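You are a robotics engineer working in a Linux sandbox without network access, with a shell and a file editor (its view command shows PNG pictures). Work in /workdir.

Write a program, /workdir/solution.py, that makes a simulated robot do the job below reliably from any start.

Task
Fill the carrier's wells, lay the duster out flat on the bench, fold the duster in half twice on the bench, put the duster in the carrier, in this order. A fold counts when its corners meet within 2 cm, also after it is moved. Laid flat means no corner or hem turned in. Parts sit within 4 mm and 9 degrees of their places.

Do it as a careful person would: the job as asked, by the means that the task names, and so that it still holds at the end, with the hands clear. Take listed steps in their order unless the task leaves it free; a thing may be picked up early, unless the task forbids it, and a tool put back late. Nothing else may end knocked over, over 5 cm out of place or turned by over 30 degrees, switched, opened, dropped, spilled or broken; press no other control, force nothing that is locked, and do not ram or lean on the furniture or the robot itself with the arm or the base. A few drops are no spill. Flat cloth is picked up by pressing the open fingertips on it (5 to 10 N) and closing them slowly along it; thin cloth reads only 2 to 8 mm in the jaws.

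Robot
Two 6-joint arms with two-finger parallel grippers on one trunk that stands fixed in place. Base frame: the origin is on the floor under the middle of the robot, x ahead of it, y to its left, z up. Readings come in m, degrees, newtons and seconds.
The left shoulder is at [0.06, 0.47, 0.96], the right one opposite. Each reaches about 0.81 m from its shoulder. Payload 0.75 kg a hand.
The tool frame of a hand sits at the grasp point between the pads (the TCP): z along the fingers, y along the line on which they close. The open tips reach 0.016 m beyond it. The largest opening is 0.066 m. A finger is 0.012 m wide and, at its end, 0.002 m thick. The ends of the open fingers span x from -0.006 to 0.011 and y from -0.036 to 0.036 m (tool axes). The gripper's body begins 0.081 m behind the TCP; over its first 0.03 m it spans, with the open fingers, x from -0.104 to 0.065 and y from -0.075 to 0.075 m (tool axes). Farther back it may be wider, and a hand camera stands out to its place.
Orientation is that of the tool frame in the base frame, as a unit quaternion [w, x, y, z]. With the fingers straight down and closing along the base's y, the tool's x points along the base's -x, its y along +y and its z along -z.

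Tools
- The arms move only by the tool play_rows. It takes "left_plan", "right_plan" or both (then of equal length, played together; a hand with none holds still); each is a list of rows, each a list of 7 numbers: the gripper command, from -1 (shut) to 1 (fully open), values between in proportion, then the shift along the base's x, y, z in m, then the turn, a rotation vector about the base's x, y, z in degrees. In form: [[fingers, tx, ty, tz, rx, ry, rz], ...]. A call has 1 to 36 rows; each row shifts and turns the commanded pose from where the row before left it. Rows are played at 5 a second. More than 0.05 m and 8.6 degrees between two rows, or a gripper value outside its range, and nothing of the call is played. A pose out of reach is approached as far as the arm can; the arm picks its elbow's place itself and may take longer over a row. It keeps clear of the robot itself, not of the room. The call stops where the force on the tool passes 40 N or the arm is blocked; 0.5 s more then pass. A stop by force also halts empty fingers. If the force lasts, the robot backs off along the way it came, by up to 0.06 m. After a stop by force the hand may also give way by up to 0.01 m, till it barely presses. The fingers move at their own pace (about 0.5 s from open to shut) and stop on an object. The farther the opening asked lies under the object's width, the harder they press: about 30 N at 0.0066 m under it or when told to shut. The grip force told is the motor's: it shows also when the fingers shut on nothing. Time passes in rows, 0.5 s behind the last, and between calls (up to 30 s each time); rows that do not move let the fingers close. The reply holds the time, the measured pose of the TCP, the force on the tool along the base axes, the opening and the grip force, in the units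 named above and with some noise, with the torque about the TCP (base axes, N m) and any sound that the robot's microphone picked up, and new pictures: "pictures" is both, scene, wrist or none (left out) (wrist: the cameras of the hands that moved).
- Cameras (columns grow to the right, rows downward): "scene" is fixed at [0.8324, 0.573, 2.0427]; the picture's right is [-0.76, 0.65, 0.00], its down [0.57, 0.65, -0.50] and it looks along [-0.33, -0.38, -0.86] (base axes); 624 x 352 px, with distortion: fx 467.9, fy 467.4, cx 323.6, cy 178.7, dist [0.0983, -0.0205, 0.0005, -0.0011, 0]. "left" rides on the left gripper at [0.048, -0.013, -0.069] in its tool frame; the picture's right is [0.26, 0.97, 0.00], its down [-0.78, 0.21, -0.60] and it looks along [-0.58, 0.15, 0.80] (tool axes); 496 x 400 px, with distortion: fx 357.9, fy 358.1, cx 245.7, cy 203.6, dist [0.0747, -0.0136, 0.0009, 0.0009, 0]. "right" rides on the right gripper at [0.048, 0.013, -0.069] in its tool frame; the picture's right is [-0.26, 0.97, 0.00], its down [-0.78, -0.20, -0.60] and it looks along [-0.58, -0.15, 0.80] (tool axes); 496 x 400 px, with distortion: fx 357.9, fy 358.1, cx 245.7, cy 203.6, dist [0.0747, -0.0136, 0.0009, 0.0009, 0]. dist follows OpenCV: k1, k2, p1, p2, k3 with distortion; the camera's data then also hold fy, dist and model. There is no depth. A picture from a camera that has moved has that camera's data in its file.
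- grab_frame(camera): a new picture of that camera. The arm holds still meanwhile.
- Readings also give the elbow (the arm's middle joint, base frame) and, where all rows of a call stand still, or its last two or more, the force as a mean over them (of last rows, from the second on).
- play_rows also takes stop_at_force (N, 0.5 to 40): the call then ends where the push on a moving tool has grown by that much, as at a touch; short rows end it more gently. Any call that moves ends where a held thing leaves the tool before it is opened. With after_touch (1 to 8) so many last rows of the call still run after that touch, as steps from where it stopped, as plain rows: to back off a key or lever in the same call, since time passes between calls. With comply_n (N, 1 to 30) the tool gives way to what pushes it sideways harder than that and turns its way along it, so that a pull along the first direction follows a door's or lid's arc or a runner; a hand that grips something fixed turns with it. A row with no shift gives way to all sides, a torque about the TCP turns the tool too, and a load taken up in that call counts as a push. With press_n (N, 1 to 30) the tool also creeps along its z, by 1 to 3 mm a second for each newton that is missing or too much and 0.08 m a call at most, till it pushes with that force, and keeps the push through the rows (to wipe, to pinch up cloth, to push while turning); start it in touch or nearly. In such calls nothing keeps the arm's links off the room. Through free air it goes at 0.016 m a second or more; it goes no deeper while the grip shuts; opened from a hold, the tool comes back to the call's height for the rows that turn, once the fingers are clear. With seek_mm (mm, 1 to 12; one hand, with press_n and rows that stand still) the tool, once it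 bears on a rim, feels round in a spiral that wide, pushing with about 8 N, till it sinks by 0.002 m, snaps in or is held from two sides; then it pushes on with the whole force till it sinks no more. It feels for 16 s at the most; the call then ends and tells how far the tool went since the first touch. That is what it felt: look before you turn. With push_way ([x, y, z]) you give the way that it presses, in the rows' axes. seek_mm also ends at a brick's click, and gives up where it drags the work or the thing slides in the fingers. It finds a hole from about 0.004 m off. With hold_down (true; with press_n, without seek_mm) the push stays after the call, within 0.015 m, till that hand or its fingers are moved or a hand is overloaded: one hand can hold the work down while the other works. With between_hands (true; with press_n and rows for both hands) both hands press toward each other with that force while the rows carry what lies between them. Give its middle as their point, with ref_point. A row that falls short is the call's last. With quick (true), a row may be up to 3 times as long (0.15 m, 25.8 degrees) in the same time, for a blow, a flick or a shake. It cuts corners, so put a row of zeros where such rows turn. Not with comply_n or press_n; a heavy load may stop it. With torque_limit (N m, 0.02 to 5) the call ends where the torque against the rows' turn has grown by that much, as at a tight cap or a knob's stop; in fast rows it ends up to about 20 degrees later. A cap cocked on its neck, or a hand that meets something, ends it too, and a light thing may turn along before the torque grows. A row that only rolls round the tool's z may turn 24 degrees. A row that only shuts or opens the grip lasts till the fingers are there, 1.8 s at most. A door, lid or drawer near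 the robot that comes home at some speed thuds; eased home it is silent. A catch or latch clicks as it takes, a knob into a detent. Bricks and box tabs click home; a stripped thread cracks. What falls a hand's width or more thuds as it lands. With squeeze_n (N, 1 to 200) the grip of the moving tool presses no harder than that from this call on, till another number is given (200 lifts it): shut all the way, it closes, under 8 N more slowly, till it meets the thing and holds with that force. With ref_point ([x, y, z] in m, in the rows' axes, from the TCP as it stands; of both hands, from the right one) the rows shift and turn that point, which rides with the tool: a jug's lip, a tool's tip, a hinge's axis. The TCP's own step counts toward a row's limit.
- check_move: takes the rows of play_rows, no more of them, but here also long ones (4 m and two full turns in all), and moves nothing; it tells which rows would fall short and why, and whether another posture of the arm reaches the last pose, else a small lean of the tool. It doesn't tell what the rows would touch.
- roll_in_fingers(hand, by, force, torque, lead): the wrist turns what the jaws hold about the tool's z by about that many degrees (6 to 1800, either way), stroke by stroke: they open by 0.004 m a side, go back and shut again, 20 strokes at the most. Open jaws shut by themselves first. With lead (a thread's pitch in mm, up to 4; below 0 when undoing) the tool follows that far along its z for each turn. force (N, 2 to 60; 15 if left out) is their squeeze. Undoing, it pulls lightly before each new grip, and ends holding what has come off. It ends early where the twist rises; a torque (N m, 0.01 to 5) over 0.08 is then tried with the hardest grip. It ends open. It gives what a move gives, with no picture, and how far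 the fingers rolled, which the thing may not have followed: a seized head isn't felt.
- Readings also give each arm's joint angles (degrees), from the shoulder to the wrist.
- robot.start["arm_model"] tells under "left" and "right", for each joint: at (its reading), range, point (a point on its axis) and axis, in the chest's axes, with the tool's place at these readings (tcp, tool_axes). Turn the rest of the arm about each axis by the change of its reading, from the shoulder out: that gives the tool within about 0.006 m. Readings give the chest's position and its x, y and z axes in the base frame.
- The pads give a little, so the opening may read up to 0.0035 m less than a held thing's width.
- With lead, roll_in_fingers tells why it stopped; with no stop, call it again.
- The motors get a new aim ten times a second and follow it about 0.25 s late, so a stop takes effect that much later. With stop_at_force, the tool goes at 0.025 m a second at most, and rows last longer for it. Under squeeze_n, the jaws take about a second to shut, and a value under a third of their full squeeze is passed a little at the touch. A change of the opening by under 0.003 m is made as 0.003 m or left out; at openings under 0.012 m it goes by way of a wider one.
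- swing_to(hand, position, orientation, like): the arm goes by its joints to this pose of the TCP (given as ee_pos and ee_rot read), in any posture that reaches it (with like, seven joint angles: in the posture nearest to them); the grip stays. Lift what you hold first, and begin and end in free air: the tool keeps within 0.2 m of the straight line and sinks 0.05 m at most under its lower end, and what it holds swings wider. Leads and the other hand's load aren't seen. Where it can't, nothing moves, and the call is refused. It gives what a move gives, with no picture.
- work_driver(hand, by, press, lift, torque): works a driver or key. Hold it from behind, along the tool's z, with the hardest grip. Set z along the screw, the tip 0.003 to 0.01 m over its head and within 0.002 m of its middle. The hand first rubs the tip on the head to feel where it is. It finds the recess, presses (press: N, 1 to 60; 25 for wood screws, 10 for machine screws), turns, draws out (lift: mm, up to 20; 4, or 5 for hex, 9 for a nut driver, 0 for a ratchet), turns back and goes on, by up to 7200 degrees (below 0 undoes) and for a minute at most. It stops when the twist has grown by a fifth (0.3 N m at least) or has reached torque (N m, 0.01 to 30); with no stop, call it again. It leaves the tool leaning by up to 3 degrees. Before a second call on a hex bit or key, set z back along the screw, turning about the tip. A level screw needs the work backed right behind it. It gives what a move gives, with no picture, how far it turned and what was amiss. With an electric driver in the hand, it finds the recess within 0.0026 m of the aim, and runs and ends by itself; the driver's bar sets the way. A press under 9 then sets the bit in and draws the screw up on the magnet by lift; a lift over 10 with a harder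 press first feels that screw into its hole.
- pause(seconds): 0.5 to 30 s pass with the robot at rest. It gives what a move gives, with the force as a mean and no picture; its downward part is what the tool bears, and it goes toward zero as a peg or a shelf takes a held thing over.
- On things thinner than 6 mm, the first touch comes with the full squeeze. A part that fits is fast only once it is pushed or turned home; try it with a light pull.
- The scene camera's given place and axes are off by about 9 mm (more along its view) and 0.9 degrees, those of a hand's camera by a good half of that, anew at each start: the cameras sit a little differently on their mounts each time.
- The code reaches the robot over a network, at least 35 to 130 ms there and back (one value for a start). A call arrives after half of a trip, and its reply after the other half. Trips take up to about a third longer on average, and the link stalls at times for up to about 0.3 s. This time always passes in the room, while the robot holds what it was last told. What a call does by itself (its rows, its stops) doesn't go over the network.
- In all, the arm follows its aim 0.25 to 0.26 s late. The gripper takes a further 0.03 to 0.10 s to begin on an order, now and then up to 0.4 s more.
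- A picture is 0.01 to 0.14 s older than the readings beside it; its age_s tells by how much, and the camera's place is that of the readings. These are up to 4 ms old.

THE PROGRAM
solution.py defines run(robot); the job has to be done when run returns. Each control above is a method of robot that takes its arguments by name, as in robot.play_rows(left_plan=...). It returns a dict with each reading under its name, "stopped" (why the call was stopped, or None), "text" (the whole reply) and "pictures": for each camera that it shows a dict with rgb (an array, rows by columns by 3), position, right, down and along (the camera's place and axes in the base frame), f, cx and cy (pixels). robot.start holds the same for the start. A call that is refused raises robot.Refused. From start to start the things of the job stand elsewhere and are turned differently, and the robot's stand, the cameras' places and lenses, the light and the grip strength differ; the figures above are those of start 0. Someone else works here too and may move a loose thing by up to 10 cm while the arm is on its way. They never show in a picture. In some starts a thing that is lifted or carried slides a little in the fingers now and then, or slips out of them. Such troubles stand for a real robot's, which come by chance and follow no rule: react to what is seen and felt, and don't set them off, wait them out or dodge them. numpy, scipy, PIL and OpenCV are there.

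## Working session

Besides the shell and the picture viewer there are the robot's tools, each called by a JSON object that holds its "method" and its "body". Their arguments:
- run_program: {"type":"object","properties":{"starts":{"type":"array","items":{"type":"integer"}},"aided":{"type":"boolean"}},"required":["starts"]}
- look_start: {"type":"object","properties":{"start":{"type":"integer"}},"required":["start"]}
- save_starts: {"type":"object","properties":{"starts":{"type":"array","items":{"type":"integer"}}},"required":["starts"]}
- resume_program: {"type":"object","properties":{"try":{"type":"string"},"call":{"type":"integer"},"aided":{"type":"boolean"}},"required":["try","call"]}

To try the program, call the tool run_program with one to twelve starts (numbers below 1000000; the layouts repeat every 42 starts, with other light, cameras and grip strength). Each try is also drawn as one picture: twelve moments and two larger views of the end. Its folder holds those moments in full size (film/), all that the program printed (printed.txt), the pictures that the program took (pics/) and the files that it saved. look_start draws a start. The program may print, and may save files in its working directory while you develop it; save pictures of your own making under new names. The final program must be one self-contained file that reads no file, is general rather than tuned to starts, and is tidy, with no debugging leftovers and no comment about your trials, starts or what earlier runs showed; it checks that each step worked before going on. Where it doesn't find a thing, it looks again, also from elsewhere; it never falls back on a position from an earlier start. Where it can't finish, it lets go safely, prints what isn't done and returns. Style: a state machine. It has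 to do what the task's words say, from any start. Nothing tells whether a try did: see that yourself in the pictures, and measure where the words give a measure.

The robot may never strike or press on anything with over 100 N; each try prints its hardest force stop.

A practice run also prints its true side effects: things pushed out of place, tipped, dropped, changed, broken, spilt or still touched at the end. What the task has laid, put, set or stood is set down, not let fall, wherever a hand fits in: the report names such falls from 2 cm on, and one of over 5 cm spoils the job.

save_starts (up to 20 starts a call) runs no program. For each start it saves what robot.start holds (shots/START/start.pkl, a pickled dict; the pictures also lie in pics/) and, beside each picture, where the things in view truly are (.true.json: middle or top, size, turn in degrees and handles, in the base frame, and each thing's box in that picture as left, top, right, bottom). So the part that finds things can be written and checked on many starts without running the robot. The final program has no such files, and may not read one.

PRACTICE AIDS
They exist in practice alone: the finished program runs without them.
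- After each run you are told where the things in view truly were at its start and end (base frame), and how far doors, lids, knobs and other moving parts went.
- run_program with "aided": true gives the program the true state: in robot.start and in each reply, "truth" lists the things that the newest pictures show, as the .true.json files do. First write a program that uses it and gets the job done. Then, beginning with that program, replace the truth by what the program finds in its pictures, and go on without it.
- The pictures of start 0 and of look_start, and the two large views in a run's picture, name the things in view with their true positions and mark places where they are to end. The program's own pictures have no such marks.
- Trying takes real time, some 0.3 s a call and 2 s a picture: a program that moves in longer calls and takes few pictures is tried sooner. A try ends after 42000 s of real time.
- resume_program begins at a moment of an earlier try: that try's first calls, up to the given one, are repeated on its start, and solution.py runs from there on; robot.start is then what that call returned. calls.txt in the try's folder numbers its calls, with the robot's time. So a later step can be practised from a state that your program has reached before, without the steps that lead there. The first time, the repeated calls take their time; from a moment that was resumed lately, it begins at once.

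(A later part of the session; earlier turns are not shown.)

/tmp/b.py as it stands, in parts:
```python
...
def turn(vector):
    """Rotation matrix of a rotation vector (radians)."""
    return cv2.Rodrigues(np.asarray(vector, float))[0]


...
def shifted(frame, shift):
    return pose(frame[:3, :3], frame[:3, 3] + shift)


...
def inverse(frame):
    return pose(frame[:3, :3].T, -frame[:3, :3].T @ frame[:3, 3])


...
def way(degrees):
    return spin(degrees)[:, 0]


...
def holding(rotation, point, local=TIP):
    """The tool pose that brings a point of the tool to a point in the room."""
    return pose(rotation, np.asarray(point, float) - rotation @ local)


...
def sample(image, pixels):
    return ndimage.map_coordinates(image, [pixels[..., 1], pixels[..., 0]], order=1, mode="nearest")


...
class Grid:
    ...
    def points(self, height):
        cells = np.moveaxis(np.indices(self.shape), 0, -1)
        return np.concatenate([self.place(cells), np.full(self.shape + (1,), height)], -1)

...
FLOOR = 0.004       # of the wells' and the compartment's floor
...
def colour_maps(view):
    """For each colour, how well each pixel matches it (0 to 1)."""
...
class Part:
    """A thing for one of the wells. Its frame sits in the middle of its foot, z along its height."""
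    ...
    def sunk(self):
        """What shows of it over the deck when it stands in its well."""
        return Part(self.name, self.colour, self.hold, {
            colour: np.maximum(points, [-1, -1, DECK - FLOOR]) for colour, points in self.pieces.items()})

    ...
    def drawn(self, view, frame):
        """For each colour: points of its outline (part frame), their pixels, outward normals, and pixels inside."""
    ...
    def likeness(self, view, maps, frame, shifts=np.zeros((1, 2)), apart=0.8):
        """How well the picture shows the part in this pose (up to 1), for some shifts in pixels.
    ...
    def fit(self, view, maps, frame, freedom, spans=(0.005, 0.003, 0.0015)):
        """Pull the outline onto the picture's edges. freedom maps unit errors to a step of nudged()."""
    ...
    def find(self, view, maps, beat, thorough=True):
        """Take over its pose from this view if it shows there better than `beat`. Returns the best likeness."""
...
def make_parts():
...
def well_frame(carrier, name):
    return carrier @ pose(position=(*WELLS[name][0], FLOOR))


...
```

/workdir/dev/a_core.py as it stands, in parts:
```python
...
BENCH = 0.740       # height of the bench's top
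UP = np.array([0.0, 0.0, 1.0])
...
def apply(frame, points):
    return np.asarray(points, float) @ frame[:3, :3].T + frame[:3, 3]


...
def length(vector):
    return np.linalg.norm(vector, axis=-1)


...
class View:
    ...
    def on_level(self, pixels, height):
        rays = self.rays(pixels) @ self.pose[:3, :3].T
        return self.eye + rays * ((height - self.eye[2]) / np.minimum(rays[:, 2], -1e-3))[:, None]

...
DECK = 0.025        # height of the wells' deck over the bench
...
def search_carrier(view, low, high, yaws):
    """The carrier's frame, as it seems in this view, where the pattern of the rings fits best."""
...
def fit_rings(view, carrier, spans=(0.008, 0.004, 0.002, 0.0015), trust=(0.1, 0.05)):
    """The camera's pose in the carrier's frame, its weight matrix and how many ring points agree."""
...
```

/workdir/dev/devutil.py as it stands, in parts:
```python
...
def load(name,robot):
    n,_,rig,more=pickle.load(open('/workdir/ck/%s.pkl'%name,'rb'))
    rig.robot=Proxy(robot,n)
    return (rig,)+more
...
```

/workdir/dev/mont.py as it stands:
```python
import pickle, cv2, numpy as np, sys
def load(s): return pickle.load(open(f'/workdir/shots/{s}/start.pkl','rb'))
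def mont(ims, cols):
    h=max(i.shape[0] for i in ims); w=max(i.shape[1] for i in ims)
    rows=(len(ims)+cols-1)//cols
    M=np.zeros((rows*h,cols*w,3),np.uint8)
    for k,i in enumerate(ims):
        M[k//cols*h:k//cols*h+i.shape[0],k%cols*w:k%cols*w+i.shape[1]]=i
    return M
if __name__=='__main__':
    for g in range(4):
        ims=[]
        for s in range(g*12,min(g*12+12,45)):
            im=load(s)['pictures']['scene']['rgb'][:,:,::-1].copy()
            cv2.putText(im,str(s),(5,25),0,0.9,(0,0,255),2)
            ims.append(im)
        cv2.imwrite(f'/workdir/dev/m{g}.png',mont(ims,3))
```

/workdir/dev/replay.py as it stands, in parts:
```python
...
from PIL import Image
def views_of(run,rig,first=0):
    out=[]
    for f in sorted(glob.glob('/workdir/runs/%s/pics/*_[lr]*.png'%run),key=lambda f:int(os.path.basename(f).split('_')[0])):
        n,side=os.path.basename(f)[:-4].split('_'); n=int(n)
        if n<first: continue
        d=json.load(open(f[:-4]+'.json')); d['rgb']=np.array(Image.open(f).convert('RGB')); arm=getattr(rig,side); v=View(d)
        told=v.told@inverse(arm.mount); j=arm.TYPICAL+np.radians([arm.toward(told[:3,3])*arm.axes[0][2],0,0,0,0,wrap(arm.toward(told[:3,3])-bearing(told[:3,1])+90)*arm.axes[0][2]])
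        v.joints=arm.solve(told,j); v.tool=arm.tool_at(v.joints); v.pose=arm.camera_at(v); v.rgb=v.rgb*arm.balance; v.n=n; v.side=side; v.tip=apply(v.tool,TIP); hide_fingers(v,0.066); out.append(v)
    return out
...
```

```bash
cd /workdir/dev; cat c_parts.py; ls ../runs/218_start144/pics/*.png | xargs -n1 basename | tr '\n' ' '; cat mp.py
```

```text
from d_setup import *
from b_sight import *


# ---------------------------------------------------------------- room for the hand

OVER_PARTS = BENCH + 0.13       # fingertips at this height pass over everything
SPARE = 0.016                   # the fingers go in this much wider than the part


def hand_points(opening):
    """Points on the fingers, the camera and the front of the gripper's body, in the tool frame."""
    fingers = [(x, side * y, TIP[2] - back) for back in np.arange(0, 0.1, 0.008) for side in (1, -1)
               for x in np.linspace(-0.004 - 0.313 * back, 0.01 + 0.222 * back, 4)
               for y in np.linspace(opening / 2, opening / 2 + 0.003 + 0.37 * back, 3)]
    body = [(x, y, z) for x in np.linspace(-0.104, 0.065, 12) for y in np.linspace(-0.075, 0.075, 11)
            for z in (-0.081, -0.111) if abs(x) < 0.05 or abs(y) < 0.035]
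    camera = [(x, y, -0.066) for x in (0.035, 0.05, 0.065) for y in (-0.03, -0.015, 0, 0.015, 0.03)]
    return np.array(fingers + body + camera)


def solid(part, margin=0.0):
    """An obstacle: the frame of its foot, its half sizes and the radius by which its plan is rounded."""
    half = part.points.max(0) * ([0, 0, 0.5] if part.round else [1, 1, 0.5]) + UP * margin / 4
    return part.frame, half, part.radius * part.round + margin


def carrier_solids(carrier):
    """The deck and the walls with their handles."""
    boxes = [((0, -0.112), (0.112, 0.068, DECK / 2))]
    for side in (1, -1):
        boxes += [((side * 0.11, 0), (0.003, 0.18, 0.016)), ((0, side * 0.178), (0.112, 0.003, 0.016)),
                  ((0, side * 0.188), (0.055, 0.013, 0.017))]
    return [(carrier @ pose(position=(x, y, 0)), np.array(half), 0.0) for (x, y), half in boxes]


def clearance(points, solids):
    least = points[:, 2].min() - BENCH
    for frame, half, radius in solids:
        beyond = abs(apply(inverse(frame), points) - UP * half[2]) - half
        sideways = length(np.maximum(beyond[:, :2], 0)) + np.minimum(beyond[:, :2].max(1), 0) - radius
        least = min(least, np.maximum(sideways, beyond[:, 2]).min())
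    return least


def backed(tool, distance):
    return shifted(tool, -distance * tool[:3, 2])


def hovering(tool):
    """The pose from which the hand goes in: back along its fingers and above everything."""
    tool = backed(tool, 0.07)
    return shifted(tool, UP * max(0.0, OVER_PARTS - apply(tool, hand_points(OPENING))[:, 2].min()))


def width_in(part, hold):
    return np.ptp(part.points @ hold[:3, 1])


def alike(part, frame):
    """All poses in which the part takes up the same space as in this one."""
    return [frame @ pose(spin(yaw)) for yaw in range(0, 360, 10 if part.round else 180)]


def well_frame(carrier, name):
    return carrier @ pose(position=(*WELLS[name][0], FLOOR))


def standing_aside(carrier, anywhere):
    """Poses of a part that is stood in the empty compartment, to be taken anew."""
    spots = [(0, 0, 0)] + [(x, y, 0) for x in (-0.05, 0.05) for y in (-0.03, 0.05)] * anywhere
    return [carrier @ pose(spin(yaw), COMPARTMENT + spot) for spot in spots for yaw in range(0, 360, 15)]


def lying_aside(carrier, part):
    """Poses of a part that is laid in the compartment."""
    frames = []
    for heading, ahead, roll in itertools.product(range(0, 360, 20), (0.04, -0.02), (0,) if part.round else (0, 90)):
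        rotation = spin(heading) @ turn([0, -np.pi / 2, 0]) @ spin(roll)
        top = apply(carrier, COMPARTMENT) + ahead * rotation[:, 2] - UP * (part.points @ rotation[2]).min()
        frames.append(holding(rotation, top, UP * min(part.height, 0.07)))
    return frames


def top_holds(part):
    """Ways to hold the part over its top (the tool in its frame), each behind a cost."""
    depths = [(part.hold, 0.0, 0.0), (part.hold - 0.006, 0.009, 0.5)]
    if part.hold + 0.02 < part.height:
        depths.append((part.hold + 0.012, 0.0, 0.1))
    return [(cost + abs(lean) / 60, backed(pose(hand(yaw, lean), UP * height), back))
            for lean in sorted(range(-56, 57, 8), key=abs) for yaw in ((0,) if part.round else (0, 90))
            for height, back, cost in depths]


def side_holds(part):
    """Ways to hold a lying part, from its side: across its waist or, if it is short, by its ends."""
    grips = [(0, 0.5, 0.0), (180, 0.5, 0.0)]
    grips += [(yaw, 0.5, 0.3) for yaw in (90, 270)] if part.height < 0.055 else [
        (yaw, share, 0.2) for yaw in (0, 180) for share in (0.25, 0.7)]
    return [(cost + abs(lean) / 90 + 30 * back,
             pose(spin(roll) @ turn([0, np.pi / 2, 0]), UP * share * part.height) @ backed(pose(hand(yaw, lean)), back))
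            for lean in (0, 12, -12, 24, -24, 36, 48) for roll in ((0,) if part.round else (0, 90))
            for yaw, share, cost in grips for back in (0.004, 0.011)]


def cheapest(arm, part, frames, hold, spare, solids):
    """Of these poses of the part, the one with most room and ease for the hand, behind its cost."""
    points, rated = hand_points(min(width_in(part, hold) + spare, OPENING)), []
    for frame in frames:
        tool = frame @ hold
        if tool[2, 2] < -0.45 and abs(tool[2, 1]) < 0.6 and arm.stretch(tool) < 0.955:
            room = clearance(apply(tool, points), solids)
            twist = abs(wrap(bearing(tool[:3, 1]) - 90 - arm.toward(tool[:3, 3])))
            if room > -0.001:
                strain = 20 * max(0, arm.stretch(tool) - 0.91) + twist / 200 + abs(tool[2, 1])
                rated.append((120 * max(0, 0.008 - room) + strain, frame))
    for cost, frame in sorted(rated, key=lambda choice: choice[0]):
        if arm.reaches(frame @ hold) and arm.reaches(hovering(frame @ hold)):
            return cost, frame
    return np.inf, None


def plan_hold(arm, part, start, holds, goals, solids):
    """The hold with which the part is best taken up and set down at one of the goals, behind the cost."""
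    best, starts = (np.inf, None), alike(part, start)
    for cost, hold in holds:
        if cost < best[0]:
            taking, frame = cheapest(arm, part, starts, hold, SPARE, solids)
            if cost + taking < best[0]:
                cost += taking + (cheapest(arm, part, goals, hold, SPARE / 2, solids)[0] if goals else 0.0)
                if cost < best[0]:
                    best = cost, inverse(start) @ frame @ hold
    return best


def plan_move(arm, part, carrier, solids):
    """The hold for a part and where it may go with it: into its well or, failing that, a step nearer."""
    well, aside = alike(part, well_frame(carrier, part.name)), standing_aside(carrier, part.fallen)
    cost, hold = plan_hold(arm, part, part.frame, top_holds(part), well, solids)
    if cost > 1.2 and (part.fallen or length((part.middle - apply(carrier, COMPARTMENT))[:2]) > 0.08):
        other_cost, other_hold = plan_hold(arm, part, part.frame, top_holds(part), aside, solids)
        if other_cost + 0.7 < cost:
            return other_hold, aside
    if hold is not None or not part.fallen:
        return hold, well
    useful = [(cost, hold) for cost, hold in top_holds(part)
              if hold[2, 2] > -0.9 and cheapest(arm, part, well + aside, hold, SPARE / 2, solids)[0] < 2]
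    lying = [(plan_hold(arm, part, frame, useful, None, solids)[0], frame) for frame in lying_aside(carrier, part)]
    for limit in min(cost for cost, _ in lying) + np.array([0.3, 1.0, np.inf]):
        goals = [goal for cost, frame in lying if cost <= limit for goal in alike(part, frame)]
        _, hold = plan_hold(arm, part, part.frame, side_holds(part), goals, solids)
        if hold is not None:
            return hold, goals
    return None, None


def plan_carry(arm, part, held, last, solids, detour):
    """A low, clear way from where the hand is to above a tool pose, or None. held: the part in the tool frame."""
    points, middle = np.vstack([hand_points(arm.width), apply(held, part.points)]), between(arm.tool, last, 2)[0]
    best = 0.25, None
    for height, share, righting in itertools.product(np.arange(0.048, 0.14, 0.012), (0.0, 0.4, 0.8), (0.0, 0.5)):
        cost = height + 0.01 * (share + righting)
        bend = nudged(middle, np.r_[righting * np.cross(UP, middle[:3, 2]), share * at_height(detour - middle[:3, 3], 0)])
        tools = [shifted(tool, UP * (BENCH + height - apply(tool, points)[:, 2].min())) for tool in (arm.tool, bend, last)]
        if cost < best[0] and all(map(arm.reaches, tools[1:])):
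            first = arm.route(arm.joints_for(tools[0], arm.joints), tools[1])
            swept = np.vstack([apply(arm.tool_at(joints), points) for joints in (*first[1:], *arm.route(first[-1], tools[2])[1:-2])])
            cost += 10 * max(0.0, 0.012 - clearance(swept, solids))
            if cost < best[0]:
                best = cost, tools
    return best[1]


# ---------------------------------------------------------------- handling the parts

SURE = 0.33         # likeness from which a part counts as seen


def rise(rig, arm):
    """Take the hand up out from among the parts."""
    if apply(arm.tool, hand_points(arm.width))[:, 2].min() < OVER_PARTS - 0.01:
        rig.move({arm: [backed(arm.tool, 0.05), hovering(arm.tool)]}, speed=0.1)


def look_down(rig, arm, point, distance, yaw=0.0):
    """A view of a point from above the parts, and its colours. yaw: from the arm's own direction."""
    rise(rig, arm)
    tool = viewpoint(arm, point, distance, yaw, 12, floor=OVER_PARTS + 0.02, spot=(0.0, -0.18))
    rig.move({arm: tool}, speed=0.2, grips={arm: 1})
    view = rig.look(arm)
    return view, colour_maps(view)


def let_go(rig):
    """Lower a part that is still held until it touches down, and open the fingers."""
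    arm = rig.right
    if arm.grip == -1 and arm.width > 0.012:
        rig.move({arm: shifted(arm.tool, UP * (BENCH - arm.tip[2]))}, speed=0.025, stop_at_force=8)
        rig.set_grip(arm, arm.width + 0.012)


def grasp(rig, arm, part, hold):
    """Go in, make sure that the part is still there, shut the fingers on it and lift it a little."""
    tool, width = part.frame @ hold, width_in(part, hold)
    rig.move({arm: [hovering(tool), backed(tool, 0.065)]}, grips={arm: order(width + SPARE)})
    rig.move({arm: backed(tool, 0.04)}, speed=0.08)
    view = rig.look(arm)
    frame, share = part.fit(view, colour_maps(view), part.frame, part.freedom(part.fallen) * [1, 1, 1, 1, 1, 2])
    print('   near %.2f' % share, (frame[:3, 3] - part.frame[:3, 3]) * 1e3)  # DEV
    if share < 0.55:
        raise Setback(f"the {part.name} is no longer where it was seen")
    tool = frame @ hold
    stop = rig.move({arm: [backed(tool, 0.03), backed(tool, 0.012)]}, speed=0.06) or rig.move({arm: tool}, speed=0.04)
    if stop or length(gap(arm.tool, tool)[3:]) > 0.008:
        raise Setback(f"the hand did not get to the {part.name}")
    rig.settle({arm: tool}, 0.002, 2)
    rig.set_grip(arm, 0, squeeze_n=20 if part.round else 14)
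    if abs(arm.width - width) > 0.007:
        rig.set_grip(arm, width + SPARE)
        raise Setback(f"the fingers missed the {part.name}")
    rig.move({arm: shifted(arm.tool, UP * 0.02)}, speed=0.06)
    still_held(arm, part)


def still_held(arm, part):
    if arm.width < 0.012:
        raise Setback(f"the {part.name} slipped out of the fingers")


def in_fingers(rig, arm, part, held):
    """Where the part now sits in the tool frame."""
    view, tool = rig.look(arm), arm.tool
    still_held(arm, part)
    maps, freedom = colour_maps(view), np.zeros((6, 6))
    freedom[:3, :3], freedom[3:, 3:] = tool[:3, :3] * [0.03, 0.15, 0.03], tool[:3, :3] * [0.006, 0.0007, 0.008]
    best = part.fit(view, maps, tool @ held, freedom)
    if best[1] < 0.8:
        slid = [tool @ pose(turn([0, np.radians(pitch), 0]), (x, 0, z)) @ held
                for pitch in range(-30, 31, 10) for x in (-0.008, 0, 0.008) for z in (-0.008, 0, 0.008, 0.016)]
        slid.sort(key=lambda frame: -part.likeness(view, maps, frame)[0])
        best = max([best] + [part.fit(view, maps, frame, freedom) for frame in slid[:6]], key=lambda fit: fit[1])
    print('   in hand %.2f' % best[1], (gap(held, inverse(tool) @ best[0]) * np.repeat([57.3, 1e3], 3)).round(1), arm.width)  # DEV
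    return inverse(tool) @ best[0] if best[1] > 0.5 else held


def set_down(rig, arm, part, held, goal):
    """Lower the part until its foot bears on the floor at the goal, and let it go there."""
    for attempt in range(3):
        over = shifted(goal @ inverse(held), UP * (DECK + 0.001))
        if rig.move({arm: [shifted(over, UP * 0.005), over]}, speed=0.04) or length(gap(arm.tool, over)[3:]) > 0.012:
            break
        rig.settle({arm: over}, 0.001, 3)
        still_held(arm, part)
        rig.move({arm: shifted(over, -UP * 0.016)}, speed=0.025, stop_at_force=9)
        for press in range(3):
            still_held(arm, part)
            height = (arm.tool @ held)[2, 3] - goal[2, 3]
            if height > 0.015 and attempt + press > 1:
                rig.play({arm: [None] * 8}, press_n=6, push_way=[0, 0, -1], seek_mm=5)
            elif height > 0.003 or not press:
                rig.play({arm: [None] * 7}, press_n=4 + press, push_way=[0, 0, -1])
        print('   down', ((arm.tool @ held)[:3, 3] - goal[:3, 3]) * 1e3)  # DEV
        if abs((arm.tool @ held)[2, 3] - goal[2, 3]) > 0.005 or arm.width < 0.012:
            held = in_fingers(rig, arm, part, held)
        if (arm.tool @ held)[2, 3] - goal[2, 3] < 0.007:
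            rig.set_grip(arm, width_in(part, inverse(held)) + SPARE / 2)
            return True
        rig.move({arm: shifted(arm.tool, UP * 0.012)}, speed=0.04)
        held = in_fingers(rig, arm, part, held)
    return False


def seated(part, view, maps, well):
    """Whether the view shows the part standing in this well, rather than on its rim."""
    scores = []
    for shown, frame in ((part.sunk(), well), (part, shifted(well, UP * (DECK - FLOOR)))):
        frame, share = shown.fit(view, maps, frame, np.diag([0.02, 0.02, 0.03, 0.002, 0.002, 0.001]))
        scores.append(share * shown.likeness(view, maps, frame, apart=0)[0])
        if length((apply(frame, UP * part.height) - well[:3, 3])[:2]) > 0.008:
            scores[-1] = 0.0
    print('   seated', np.round(scores, 2))  # DEV
    return scores[0] > max(0.3, scores[1] - 0.05)


def follow_carrier(calibration, view):
    """Keep track of the carrier, should it have been pushed. Returns whether its rings were seen."""
    carrier = calibration.carrier
    middle = apply(carrier, WELLS_MIDDLE)
    camera, _, agreeing = fit_rings(view, carrier, (0.005, 0.003, 0.0015), (0.015, 0.005))
    if agreeing < 60:
        seeming, _ = search_carrier(view, middle - 0.2, middle + 0.2, bearing(carrier[:3, 0]) + np.arange(-32, 33, 4))
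        camera, _, agreeing = fit_rings(view, seeming, trust=(0.03, 0.01))
        if agreeing < 70:
            print('   rings lost', agreeing)  # DEV
            return False
    seeming = view.pose @ inverse(camera)
    found = view.on_level(view.pixels(apply(seeming, WELLS_MIDDLE)), BENCH + DECK)[0]
    print('   rings', agreeing, (found - middle) * 1e3, '%.1f' % (bearing(seeming[:3, 0]) - bearing(carrier[:3, 0])))  # DEV
    if length(found - middle) > 0.0025 or abs(wrap(bearing(seeming[:3, 0]) - bearing(carrier[:3, 0]))) > 2:
        carrier = holding(spin(bearing(seeming[:3, 0])), found, WELLS_MIDDLE)
        calibration.place = np.array([*carrier[:2, 3], np.radians(bearing(carrier[:3, 0]))])
    return True
000_left.png 000_right.png 000_scene.png 002_scene.png 005_right.png 007_right.png 010_right.png 012_right.png 015_right.png 018_right.png 020_right.png 023_right.png 027_left.png 029_left.png 032_left.png 035_left.png 037_left.png 040_left.png 044_right.png 047_right.png 049_right.png 051_right.png 055_right.png 061_right.png 070_right.png 073_right.png 075_right.png 077_right.png 080_right.png 082_right.png 085_right.png 087_right.png 089_right.png 092_right.png 094_right.png 096_right.png 099_right.png 101_right.png 103_right.png 106_right.png 108_right.png 111_right.png 113_right.png 115_right.png 118_right.png 120_right.png 122_right.png 124_right.png 127_right.png 129_right.png 131_right.png 134_right.png 136_right.png 138_right.png 140_right.png 143_right.png 145_right.png 147_right.png 149_right.png 152_right.png 154_right.png 156_right.png 158_right.png 160_right.png import sys, cv2, glob, os
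sys.path.insert(0,'/workdir/dev')
from mont import mont
# usage: mp.py cols scale files...
cols=int(sys.argv[1]); sc=float(sys.argv[2]); ims=[]
for f in sys.argv[3:]:
    im=cv2.imread(f); im=cv2.resize(im,None,fx=sc,fy=sc,interpolation=cv2.INTER_AREA if sc<1 else cv2.INTER_CUBIC)
    cv2.putText(im,os.path.basename(f)[:-4],(3,14),0,0.5,(0,0,255),1); ims.append(im)
cv2.imwrite('/workdir/dev/v.png',mont(ims,cols))
```

```bash
cd /workdir/dev; P=../runs/218_start144/pics; Q=../runs/218_start147/pics; ls $Q/*.png | xargs -n1 basename | sed 's/_right.png/r/; s/_left.png/l/' | tr '\n' ' '; python3 mp.py 4 0.75 $P/{061,070,073,075,077,080,082,085}_right.png $(ls $Q/*right.png | tail -1)
```

```text
000l 000r 000_scene.png 002_scene.png 005r 007r 010r 012r 015r 017r 020r 022r 026l 029l 031l 034l 036l 039l 043r 046r 048r 050r 054r 060r 065r 075r 077r 081r 087r 092r 103r 106r 109r 115r 119r 127r 130r 133r 141r 146r 156r 158r 161r 169r 174r 181r 184r 187r 192r 197r 211r 213_scene.png 215l 217l 226l 228l 231r 240l 265l 267l 269l 273r 281l 294l 316l 318l 320l 322l 325r 334l 350r 351l 353r 354l 356r 364l 367l 369l 371l 379l 381l 383l 385l 388l 390l 392l 394r 402l 404r 413l 415l 417l 426l 428l 430l 432l 435r 448r 450r 452r 454r 456r 458r 460r 
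```

View /workdir/dev/v.png

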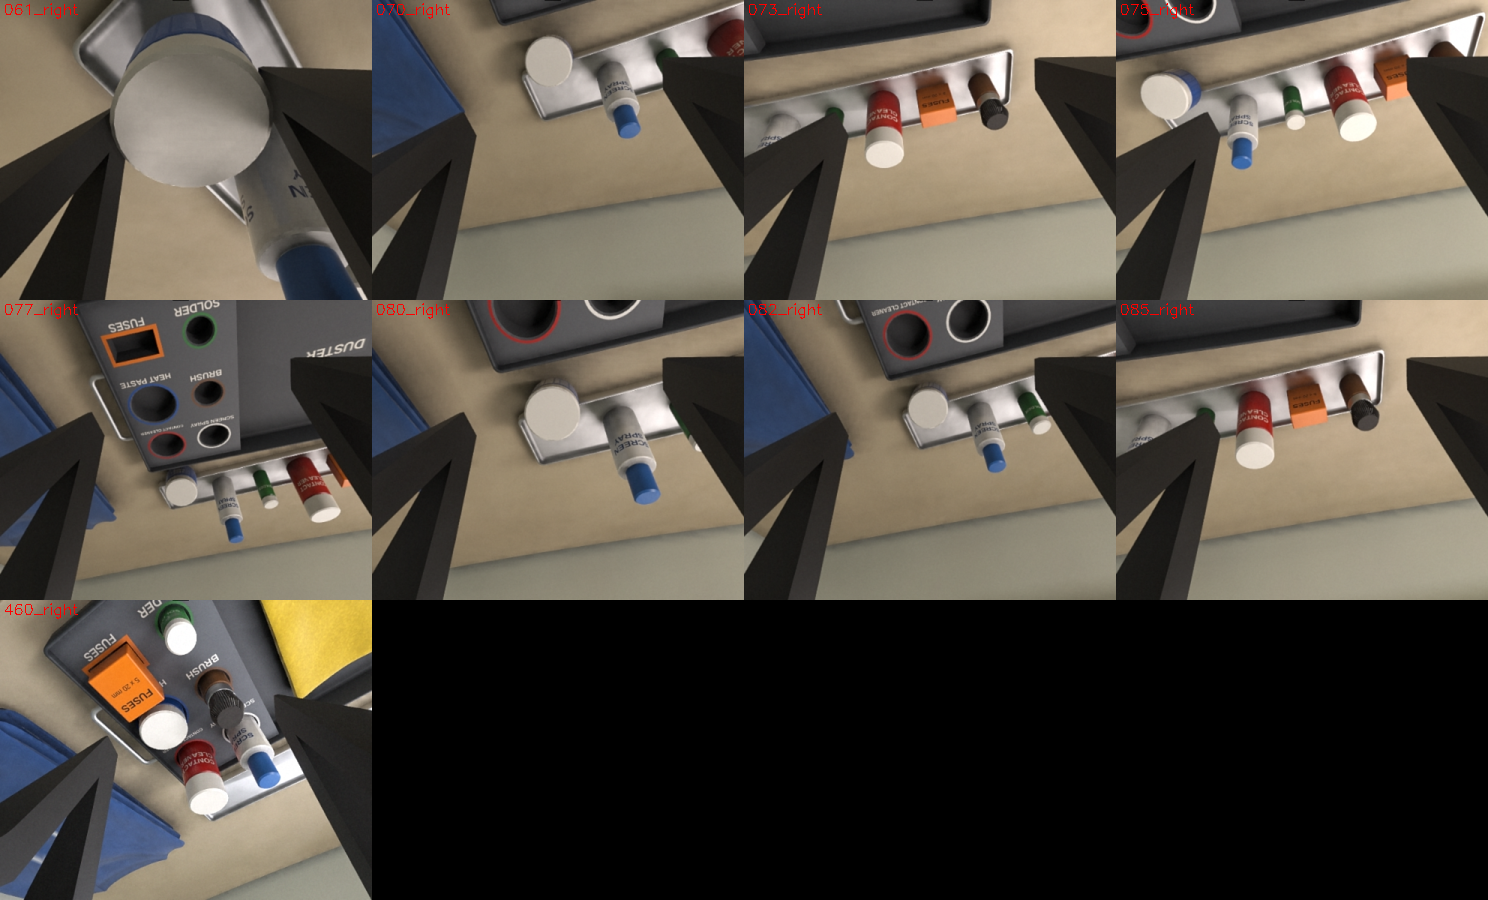

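```bash
cd /workdir/dev; Q=../runs/218_start147/pics; python3 mp.py 4 0.75 $Q/{187,192,197,211}_right.png $(for s in 138 140 141 148; do ls ../runs/218_start$s/pics/*right.png | tail -1; done); sed -n 170,200p ../runs/218_start147/calls.txt | cut -c1-200; cat $Q/211_right.json
```

```text
170 259.2 s play_rows
171 260.1 s play_rows
172 261.7 s play_rows
173 263.6 s play_rows
174 265.6 s play_rows
175 278.2 s play_rows
176 279.6 s play_rows
177 281.2 s play_rows
178 282.7 s play_rows
179 283.5 s play_rows
180 285.8 s play_rows
181 285.8 s grab_frame
182 288.3 s play_rows
183 289.0 s play_rows
184 290.3 s play_rows
185 291.1 s play_rows
186 294.8 s play_rows
187 295.8 s play_rows
188 296.7 s play_rows
189 298.5 s play_rows
190 304.7 s play_rows
191 305.9 s play_rows
192 308.4 s play_rows
193 309.2 s play_rows
194 310.7 s play_rows
195 311.4 s play_rows
196 314.6 s play_rows
197 318.2 s play_rows
198 318.9 s play_rows
199 321.3 s play_rows
200 322.1 s play_rows
{"position": [0.1865, -0.316, 0.9825], "right": [0.0779, 0.9864, 0.1447], "down": [0.6961, -0.1577, 0.7005], "along": [0.7137, 0.0462, -0.6989], "f": 357.9, "cx": 245.7, "cy": 203.6, "fy": 358.1, "dist": [0.0747, -0.0136, 0.0009, 0.0009, 0], "model": "radial", "age_s": 0.063}
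```

View /workdir/dev/v.png

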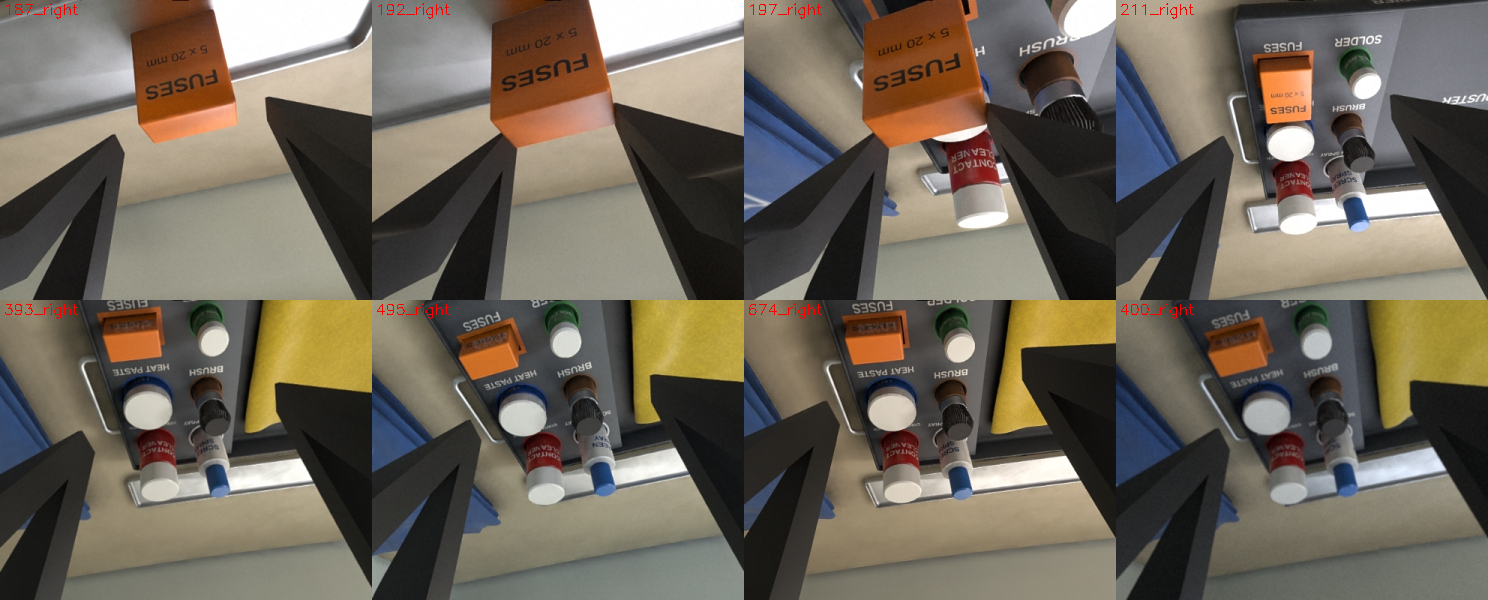

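```bash
cd /workdir/dev; sed -n 198,212p ../runs/218_start147/calls.txt | tr '\n' ';'; echo; python3 - <<'E'
import glob,re,collections
D=collections.defaultdict(list)
for f in glob.glob('/workdir/runs/*/log.txt'):
    r=int(f.split('/')[-2].split('_')[0]); name=None
    for l in open(f):
        m=re.match(r'\s*\d* ?([a-z]+ [a-z]+) score',l)
        if m: name=m[1]
        if 'seated [' in l and name: D[name].append((float(l.split('[')[1].split()[0]),r)); name=None
for k,v in D.items(): print(k,len(v),*['%.2f(%d)'%x for x in sorted(v)[:14]],'median',sorted(v)[len(v)//2])
E
grep -n "def fit_rings" -A42 a_core.py; grep -n "^WELLS" -A12 a_core.py
```

```text
198 318.9 s play_rows;199 321.3 s play_rows;200 322.1 s play_rows;201 323.0 s play_rows;202 324.8 s play_rows;203 326.8 s play_rows;204 328.2 s play_rows;205 330.8 s play_rows;206 331.6 s play_rows;207 333.2 s play_rows;208 334.2 s play_rows;209 335.2 s play_rows;210 336.9 s play_rows;211 338.9 s play_rows;212 340.3 s play_rows;
heat paste 14 0.68(166) 0.68(203) 0.69(139) 0.69(205) 0.71(139) 0.71(166) 0.71(205) 0.72(205) 0.76(205) 0.80(205) 0.83(203) 0.84(205) 0.85(205) 0.90(205) median (0.72, 205)
contact cleaner 14 0.62(203) 0.63(205) 0.66(139) 0.66(205) 0.69(205) 0.69(205) 0.70(139) 0.71(166) 0.72(205) 0.72(205) 0.75(203) 0.76(205) 0.78(166) 0.82(205) median (0.71, 166)
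screen spray 14 0.55(205) 0.62(205) 0.64(205) 0.64(205) 0.65(139) 0.65(203) 0.69(205) 0.70(205) 0.70(205) 0.71(139) 0.71(166) 0.71(203) 0.78(205) 0.79(166) median (0.7, 205)
dusting brush 14 0.47(166) 0.49(139) 0.49(205) 0.51(205) 0.52(205) 0.52(205) 0.52(205) 0.53(139) 0.53(205) 0.55(205) 0.56(203) 0.57(203) 0.60(205) 0.61(166) median (0.53, 139)
solder dispenser 14 0.63(166) 0.65(205) 0.66(205) 0.66(205) 0.69(203) 0.71(139) 0.71(166) 0.71(205) 0.73(139) 0.73(203) 0.76(205) 0.76(205) 0.77(205) 0.77(205) median (0.71, 205)
fuse pack 13 0.46(166) 0.52(205) 0.52(205) 0.57(166) 0.59(139) 0.78(205) 0.79(205) 0.81(205) 0.83(139) 0.86(205) 0.88(205) 0.91(203) 0.91(205) median (0.79, 205)
333:def fit_rings(view, carrier, spans=(0.008, 0.004, 0.002, 0.0015), trust=(0.1, 0.05)):
334-    """The camera's pose in the carrier's frame, its weight matrix and how many ring points agree."""
335-    prior = camera = inverse(carrier) @ view.pose
336-    colours = {name: blur(ring_colour(view, name), 0.8) for name in WELLS}
337-    fine, side = 0.00025, 12
338-    for span in spans:
339-        marks, normals, rays = [], [], []
340-        offsets = np.arange(-span - side * fine, span + (side + 0.5) * fine, fine)
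341-        for name in WELLS:
342-            points, outward = well_ring(name)
343-            pixels = view.pixels(points[:, None] + offsets[None, :, None] * outward[:, None], camera)
344-            values = ndimage.uniform_filter1d(sample(colours[name], pixels), 5, axis=1)
345-            middle, inner, outer = values[:, side:-side], values[:, :-2 * side], values[:, 2 * side:]
346-            index, _ = peaks(ndimage.gaussian_filter1d(middle - (inner + outer) / 2, 2, axis=1))
347-            height = (middle - np.maximum(inner, outer))[np.arange(40), np.rint(index).astype(int)]
348-            good = view.sees(pixels).all(1) & (height > max(4, 0.35 * np.percentile(height, 80)))
349-            if good.any():
350-                marks.append(points[good])
351-                normals.append(outward[good])
352-                rays.append(view.rays(view.pixels(points + (index * fine - span)[:, None] * outward, camera)[good]))
353-        if sum(map(len, marks)) < 30:
354-            return None, None, 0
355-        marks, normals, rays = np.vstack(marks), np.vstack(normals), np.vstack(rays)
356-
357-        def errors(step):
358-            trial = nudged(camera, step)
359-            sight = rays @ trial[:3, :3].T
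360-            run = (DECK - trial[2, 3]) / sight[:, 2]
361-            return ((trial[:3, 3] + sight * run[:, None] - marks) * normals).sum(1) / run * view.focal[0]
362-
363-        def misfit(step):
364-            return np.r_[soften(errors(step), span * 300) / 0.25, gap(prior, nudged(camera, step)) / np.repeat(trust, 3)]
365-        fit = least_squares(misfit, np.zeros(6), method="lm")
366-        agreeing = int((abs(errors(fit.x)) < 0.7).sum())
367-        camera = nudged(camera, fit.x)
368-    spread = np.linalg.inv(fit.jac.T @ fit.jac) + np.diag(np.repeat([0.002, 0.0005], 3) ** 2)
369-    return camera, np.linalg.cholesky(np.linalg.inv(spread)).T, agreeing
370-
371-
372-# ---------------------------------------------------------------- the arms
373-
374-def order(width):
375-    """The gripper command for an opening."""
267:WELLS = {           # in the carrier's frame: middle, half sizes of the painted ring, weights of its colour
268-    "screen spray": ((0.073, -0.079), (0.0211, 0), (0.2, 0.2, 0.2)),
269-    "contact cleaner": ((0.073, -0.1414), (0.0238, 0), (1, -0.5, -0.5)),
270-    "dusting brush": ((0.004, -0.079), (0.0172, 0), (1, 0, -1)),
271-    "heat paste": ((0.004, -0.1414), (0.0273, 0), (-1, 0, 1)),
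272-    "solder dispenser": ((-0.065, -0.079), (0.0148, 0), (-0.6, 1, -0.4)),
273-    "fuse pack": ((-0.065, -0.1414), (0.0136, 0.0234), (0.5, 0, -0.5)),
274-}
275:WELLS_MIDDLE = np.array([0.004, -0.110, DECK])
276-COMPARTMENT = np.array([0.0, 0.065, FLOOR])
277-
278-
279-def carrier_at(x, y, yaw):
280-    return pose(turn(UP * yaw), (x, y, BENCH))
281-
282-
283-def well_ring(name):
284-    """Points along a well's ring and their outward normals, in the carrier's frame."""
285-    middle, (a, b), _ = WELLS[name]
286-    if b:
287-        long, short = np.linspace(-0.8, 0.8, 12), np.linspace(-0.7, 0.7, 8)
```

```bash
cd /workdir/dev; grep -n "balance" a_core.py d_setup.py | head; cat > t85.py <<'E'
# seated scores on the last pictures of built runs
from replay import *
_,_,rig,more=pickle.load(open('/workdir/ck/filled_34.pkl','rb'))
def ringview(run,n=None):
    ns=[int(os.path.basename(f)[:-10]) for f in glob.glob('/workdir/runs/%s/pics/*_right.png'%run)]; n=n or max(ns)
    v=views_of(run,rig,n,n)[0]; m=v.on_level(np.array([250,130.]),BENCH+DECK)[0]
    c,_=search_carrier(v,m-0.2,m+0.2,np.arange(-16,17,4)); cam,_,k=fit_rings(v,c); v.pose=c@cam; return v,c,k
if __name__=='__main__':
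  for run,n in [('218_start147',211)]+[('218_start%d'%s,None) for s in (147,138,140,141,142,143,145,148)]:
    v,c,k=ringview(run,n); maps=colour_maps(v); print(run,k,end=' ')
    for p in make_parts():
        well=well_frame(c,p.name); s=p.sunk(); f,share=s.fit(v,maps,well,np.diag([0.02, 0.02, 0.03, 0.002, 0.002, 0.001]))
        print('| %.2f %.2f %.2f %.0f'%(share,s.likeness(v,maps,f,apart=0)[0],s.likeness(v,maps,f)[0],1e3*length((apply(f,UP*p.height)-well[:3,3])[:2])),end=' ')
    print()
E
sed -i 's/def views_of(run,rig,first=0):/def views_of(run,rig,first=0,last=9999):/; s/if n<first: continue/if not first<=n<=last: continue/' replay.py; python3 t85.py
```

```text
a_core.py:404:        self.balance = np.ones(3, np.float32)       # of its camera's colours
a_core.py:612:        view.rgb, view.joints, view.tool = view.rgb * arm.balance, arm.joints, arm.tool
a_core.py:651:        arm.balance = arm.balance * (grey.mean() / grey) ** 0.5
218_start147 88 | 0.64 0.17 0.07 1 | 0.80 0.95 0.79 1 | 0.77 0.68 0.64 2 | 0.68 0.77 0.70 1 | 0.80 0.84 0.54 2 | 0.53 0.98 0.42 1 
218_start147 80 | 0.69 0.47 0.10 1 | 0.79 0.96 0.74 1 | 0.71 0.85 0.82 1 | 0.71 0.94 0.70 1 | 0.87 0.98 0.42 1 | 0.62 0.76 0.34 5 
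218_start138 78 | 0.88 0.90 0.23 1 | 0.73 0.93 0.75 1 | 0.58 0.68 0.65 1 | 0.67 0.92 0.67 1 | 0.78 0.82 0.27 1 | 0.90 0.98 0.60 1 
218_start140 84 | 0.90 0.97 0.31 1 | 0.74 0.96 0.80 1 | 0.82 0.88 0.84 0 | 0.67 0.91 0.72 1 | 0.76 0.94 0.28 1 | 0.90 0.90 0.55 1 
218_start141 79 | 0.90 0.67 0.30 1 | 0.76 0.67 0.50 1 | 0.64 0.55 0.52 0 | 0.75 0.90 0.49 1 | 0.70 0.58 0.14 1 | 0.97 0.99 0.62 1 
218_start142 77 | 0.84 0.90 0.24 1 | 0.74 0.94 0.79 2 | 0.65 0.80 0.77 2 | 0.64 0.82 0.71 2 | 0.73 0.89 0.46 2 | 0.93 0.92 0.56 1 
218_start143 70 | 0.88 0.88 0.29 2 | 0.81 0.95 0.81 2 | 0.78 0.85 0.82 1 | 0.74 0.94 0.60 1 | 0.60 0.95 0.52 1 | 0.77 0.96 0.66 3 
218_start145 68 | 0.86 0.91 0.23 1 | 0.75 0.96 0.71 0 | 0.55 0.75 0.71 2 | 0.65 0.92 0.79 1 | 0.76 0.91 0.40 1 | 0.87 0.99 0.61 1 
218_start148 64 | 0.92 0.96 0.35 1 | 0.83 0.95 0.85 2 | 0.75 0.85 0.82 2 | 0.60 0.85 0.76 2 | 0.74 0.91 0.38 1 | 0.82 0.96 0.60 2 
```

```bash
cd /workdir/dev; cat > t86.py <<'E'
from t85 import *
p=make_parts()[-1]; V=[]
if not os.path.exists('/tmp/fuse.pkl'):
  for s in (147,138,139,140,141,142,143,145,146,148,149):
    run='218_start%d'%s; P=sorted(os.path.basename(f)[:-4].split('_') for f in glob.glob('/workdir/runs/%s/pics/*.png'%run)); i=[k for k,x in enumerate(P) if x[1]=='scene'][2]
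    V.append((run,*ringview(run,int(P[i-1][0]))))
    if s not in(139,146,149): V.append((run,*ringview(run)))
  pickle.dump(V,open('/tmp/fuse.pkl','wb'))
for run,v,c,k in pickle.load(open('/tmp/fuse.pkl','rb')):
    maps=colour_maps(v); print(run[-3:],end=' '); well=well_frame(c,p.name); s=p.sunk(); D=UP*(DECK-FLOOR)
    for shown,f in [(s,well),(p,shifted(well,D))]+[(s,well@holding(turn(np.radians(30)*way(a)),D+0.008*UP,D-0.006*UP)) for a in (0,90,180,270)]:
        f,share=shown.fit(v,maps,f,np.diag([0.02, 0.02, 0.03, 0.002, 0.002, 0.001])*(1 if f[2,2]>0.99 else 3))
        print('| %.2f %.2f %.2f %2.0f'%(share,shown.likeness(v,maps,f,apart=0)[0],shown.likeness(v,maps,f)[0],1e3*length((apply(f,UP*p.height)-well[:3,3])[:2])),end=' ')
    print()
E
python3 t86.py
```

```text
147 | 0.53 0.98 0.42  1 | 0.60 0.86 0.57  4 | 0.52 0.87 0.42 13 | 0.55 0.95 0.52 15 | 0.35 0.82 0.32 15 | 0.62 0.92 0.70 22 
147 | 0.62 0.76 0.34  5 | 0.45 0.68 0.28  4 | 0.33 0.56 0.08 12 | 0.57 0.68 0.23 16 | 0.50 0.70 0.30 14 | 0.68 0.68 0.35 16 
138 | 0.47 0.98 0.68  4 | 0.35 0.69 0.60  4 | 0.52 0.73 0.47 14 | 0.57 0.50 0.24 21 | 0.47 0.78 0.56 13 | 0.47 0.96 0.46 19 
138 | 0.90 0.98 0.60  1 | 0.67 0.70 0.36  2 | 0.42 0.71 0.40 13 | 0.47 0.52 0.26 18 | 0.38 0.70 0.46 15 | 0.72 0.98 0.75 20 
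139 | 0.90 1.00 0.64  1 | 0.45 0.74 0.60  4 | 0.40 0.79 0.44 15 | 0.53 0.53 0.24 22 | 0.35 0.77 0.39 15 | 0.48 0.97 0.35 21 
140 | 0.90 0.96 0.61  1 | 0.52 0.71 0.63  6 | 0.40 0.74 0.44 15 | 0.47 0.50 0.24 23 | 0.35 0.69 0.35 17 | 0.57 0.95 0.49 22 
140 | 0.90 0.90 0.55  1 | 0.50 0.66 0.41  4 | 0.43 0.67 0.38 15 | 0.37 0.47 0.14 18 | 0.32 0.65 0.32 19 | 0.48 0.82 0.46 20 
141 | 0.63 0.99 0.71  2 | 0.47 0.73 0.63  4 | 0.43 0.69 0.42 14 | 0.58 0.49 0.24 20 | 0.40 0.67 0.41 13 | 0.53 0.98 0.46 20 
141 | 0.97 0.99 0.62  1 | 0.85 0.73 0.40  2 | 0.48 0.71 0.42 14 | 0.58 0.54 0.28 17 | 0.25 0.59 0.27 20 | 0.58 0.95 0.72 22 
142 | 0.80 0.94 0.64  1 | 0.42 0.69 0.61  4 | 0.45 0.70 0.47 13 | 0.52 0.48 0.26 22 | 0.45 0.77 0.56 14 | 0.63 0.92 0.70 24 
142 | 0.93 0.92 0.56  1 | 0.70 0.63 0.30  1 | 0.40 0.72 0.42 12 | 0.53 0.49 0.23 18 | 0.32 0.71 0.49 14 | 0.70 0.89 0.67 20 
143 | 0.48 0.97 0.71  3 | 0.47 0.69 0.65  5 | 0.43 0.68 0.36 14 | 0.53 0.49 0.23 23 | 0.45 0.74 0.47 12 | 0.45 0.87 0.52 24 
143 | 0.77 0.96 0.66  3 | 0.48 0.65 0.34  1 | 0.33 0.63 0.35 13 | 0.45 0.46 0.19 18 | 0.50 0.71 0.45 15 | 0.53 0.88 0.53 20 
145 | 0.63 0.99 0.66  4 | 0.48 0.74 0.67  4 | 0.38 0.71 0.45 13 | 0.52 0.50 0.26 21 | 0.28 0.65 0.32 17 | 0.62 0.99 0.49 21 
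145 | 0.87 0.99 0.61  1 | 0.68 0.74 0.47  4 | 0.32 0.77 0.46 14 | 0.53 0.53 0.26 18 | 0.25 0.65 0.32 22 | 0.60 0.99 0.76 20 
146 | 0.63 0.98 0.78  2 | 0.50 0.73 0.60  4 | 0.33 0.68 0.41 17 | 0.53 0.51 0.27 21 | 0.30 0.58 0.27 20 | 0.53 0.96 0.47 22 
148 | 0.55 0.98 0.71  2 | 0.47 0.71 0.67  5 | 0.35 0.69 0.40 13 | 0.47 0.51 0.26 21 | 0.33 0.71 0.45 15 | 0.47 0.90 0.32 21 
148 | 0.82 0.96 0.60  2 | 0.62 0.71 0.66  5 | 0.37 0.66 0.38 13 | 0.52 0.49 0.19 18 | 0.33 0.69 0.42 15 | 0.48 0.88 0.51 20 
149 | 0.55 1.00 0.74  4 | 0.47 0.74 0.64  4 | 0.43 0.71 0.46 14 | 0.57 0.50 0.25 20 | 0.25 0.64 0.32 18 | 0.63 1.00 0.49 21 
```

```bash
cd /workdir/dev; cat > t87.py <<'E'
from t85 import *
part=make_parts()[-1]
for run,view,c,k in pickle.load(open('/tmp/fuse.pkl','rb')):
    maps=colour_maps(view); well=well_frame(c,part.name); points=part.sunk().points; print(run[-3:],end=' ')
    for m in (0.004,0.005,0.007):
        bulky = Part(part.name, part.colour, part.hold, {part.colour: points + m * np.sign(points - points.mean(0))})
        print('%.2f'%(sample(maps[part.colour], bulky.drawn(view, well)[part.colour][1])>0.5).mean(),end=' ')
    print(end='| ')
E
python3 t87.py; cat > t88.py <<'E'
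from t85 import *
part=make_parts()[-1]; ims=[]
def show(part,view):
    im=np.uint8(np.clip(view.rgb[...,::-1],0,255)).copy()
    if part.frame is not None:
      for c,(_,px,_,_) in part.drawn(view,part.frame).items():
        for q in px: cv2.circle(im,tuple(int(x) for x in q),1,(0,255,0),-1)
    ims.append(im)
for run,view,c,k in pickle.load(open('/tmp/fuse.pkl','rb'))[:2]:
    part.frame=well_frame(c,part.name); s=part.find(view,colour_maps(view),0.1); print('%.2f'%s,part.fallen,(inverse(well_frame(c,part.name))@part.frame)[:3,2:].T); show(part,view)
part=make_parts()[0]
for view in views_of('218_start144',rig,70,82):
    if view.n in (73,77): continue
    s=part.find(view,colour_maps(view),0.1); print(view.n,'%.2f'%s,part.fallen,None if part.frame is None else part.frame[:3,2:].T); show(part,view)
cv2.imwrite('v.png',np.vstack([np.hstack(ims[:3]),np.hstack(ims[3:6])]))
E
python3 t88.py
```

```text
147 0.25 0.20 0.18 | 147 0.62 0.23 0.20 | 138 0.05 0.00 0.00 | 138 0.17 0.05 0.00 | 139 0.18 0.03 0.00 | 140 0.15 0.00 0.00 | 140 0.15 0.00 0.00 | 141 0.08 0.02 0.00 | 141 0.17 0.02 0.00 | 142 0.03 0.00 0.00 | 142 0.17 0.08 0.00 | 143 0.17 0.00 0.00 | 143 0.17 0.00 0.00 | 145 0.07 0.00 0.00 | 145 0.17 0.00 0.00 | 146 0.15 0.00 0.00 | 148 0.15 0.00 0.00 | 148 0.17 0.00 0.00 | 149 0.07 0.00 0.00 | 0.73 True [[ 0.9987 -0.0134 -0.0496]
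 [-0.0237 -0.0019  0.0495]]
0.55 True [[ 0.9991 -0.0031  0.0424]
 [-0.0203  0.0084  0.0478]]
70 0.15 True [[-0.925  -0.377   0.0482]
 [ 0.6059 -0.3424  0.7797]]
75 0.52 True [[-0.4214  0.039   0.906 ]
 [ 0.5645 -0.4175  0.7669]]
80 0.21 True [[ 0.0925 -0.7859  0.6113]
 [ 0.5109 -0.5277  0.7866]]
82 0.14 True [[-0.9515 -0.3069  0.0193]
 [ 0.6263 -0.3311  0.768 ]]
```

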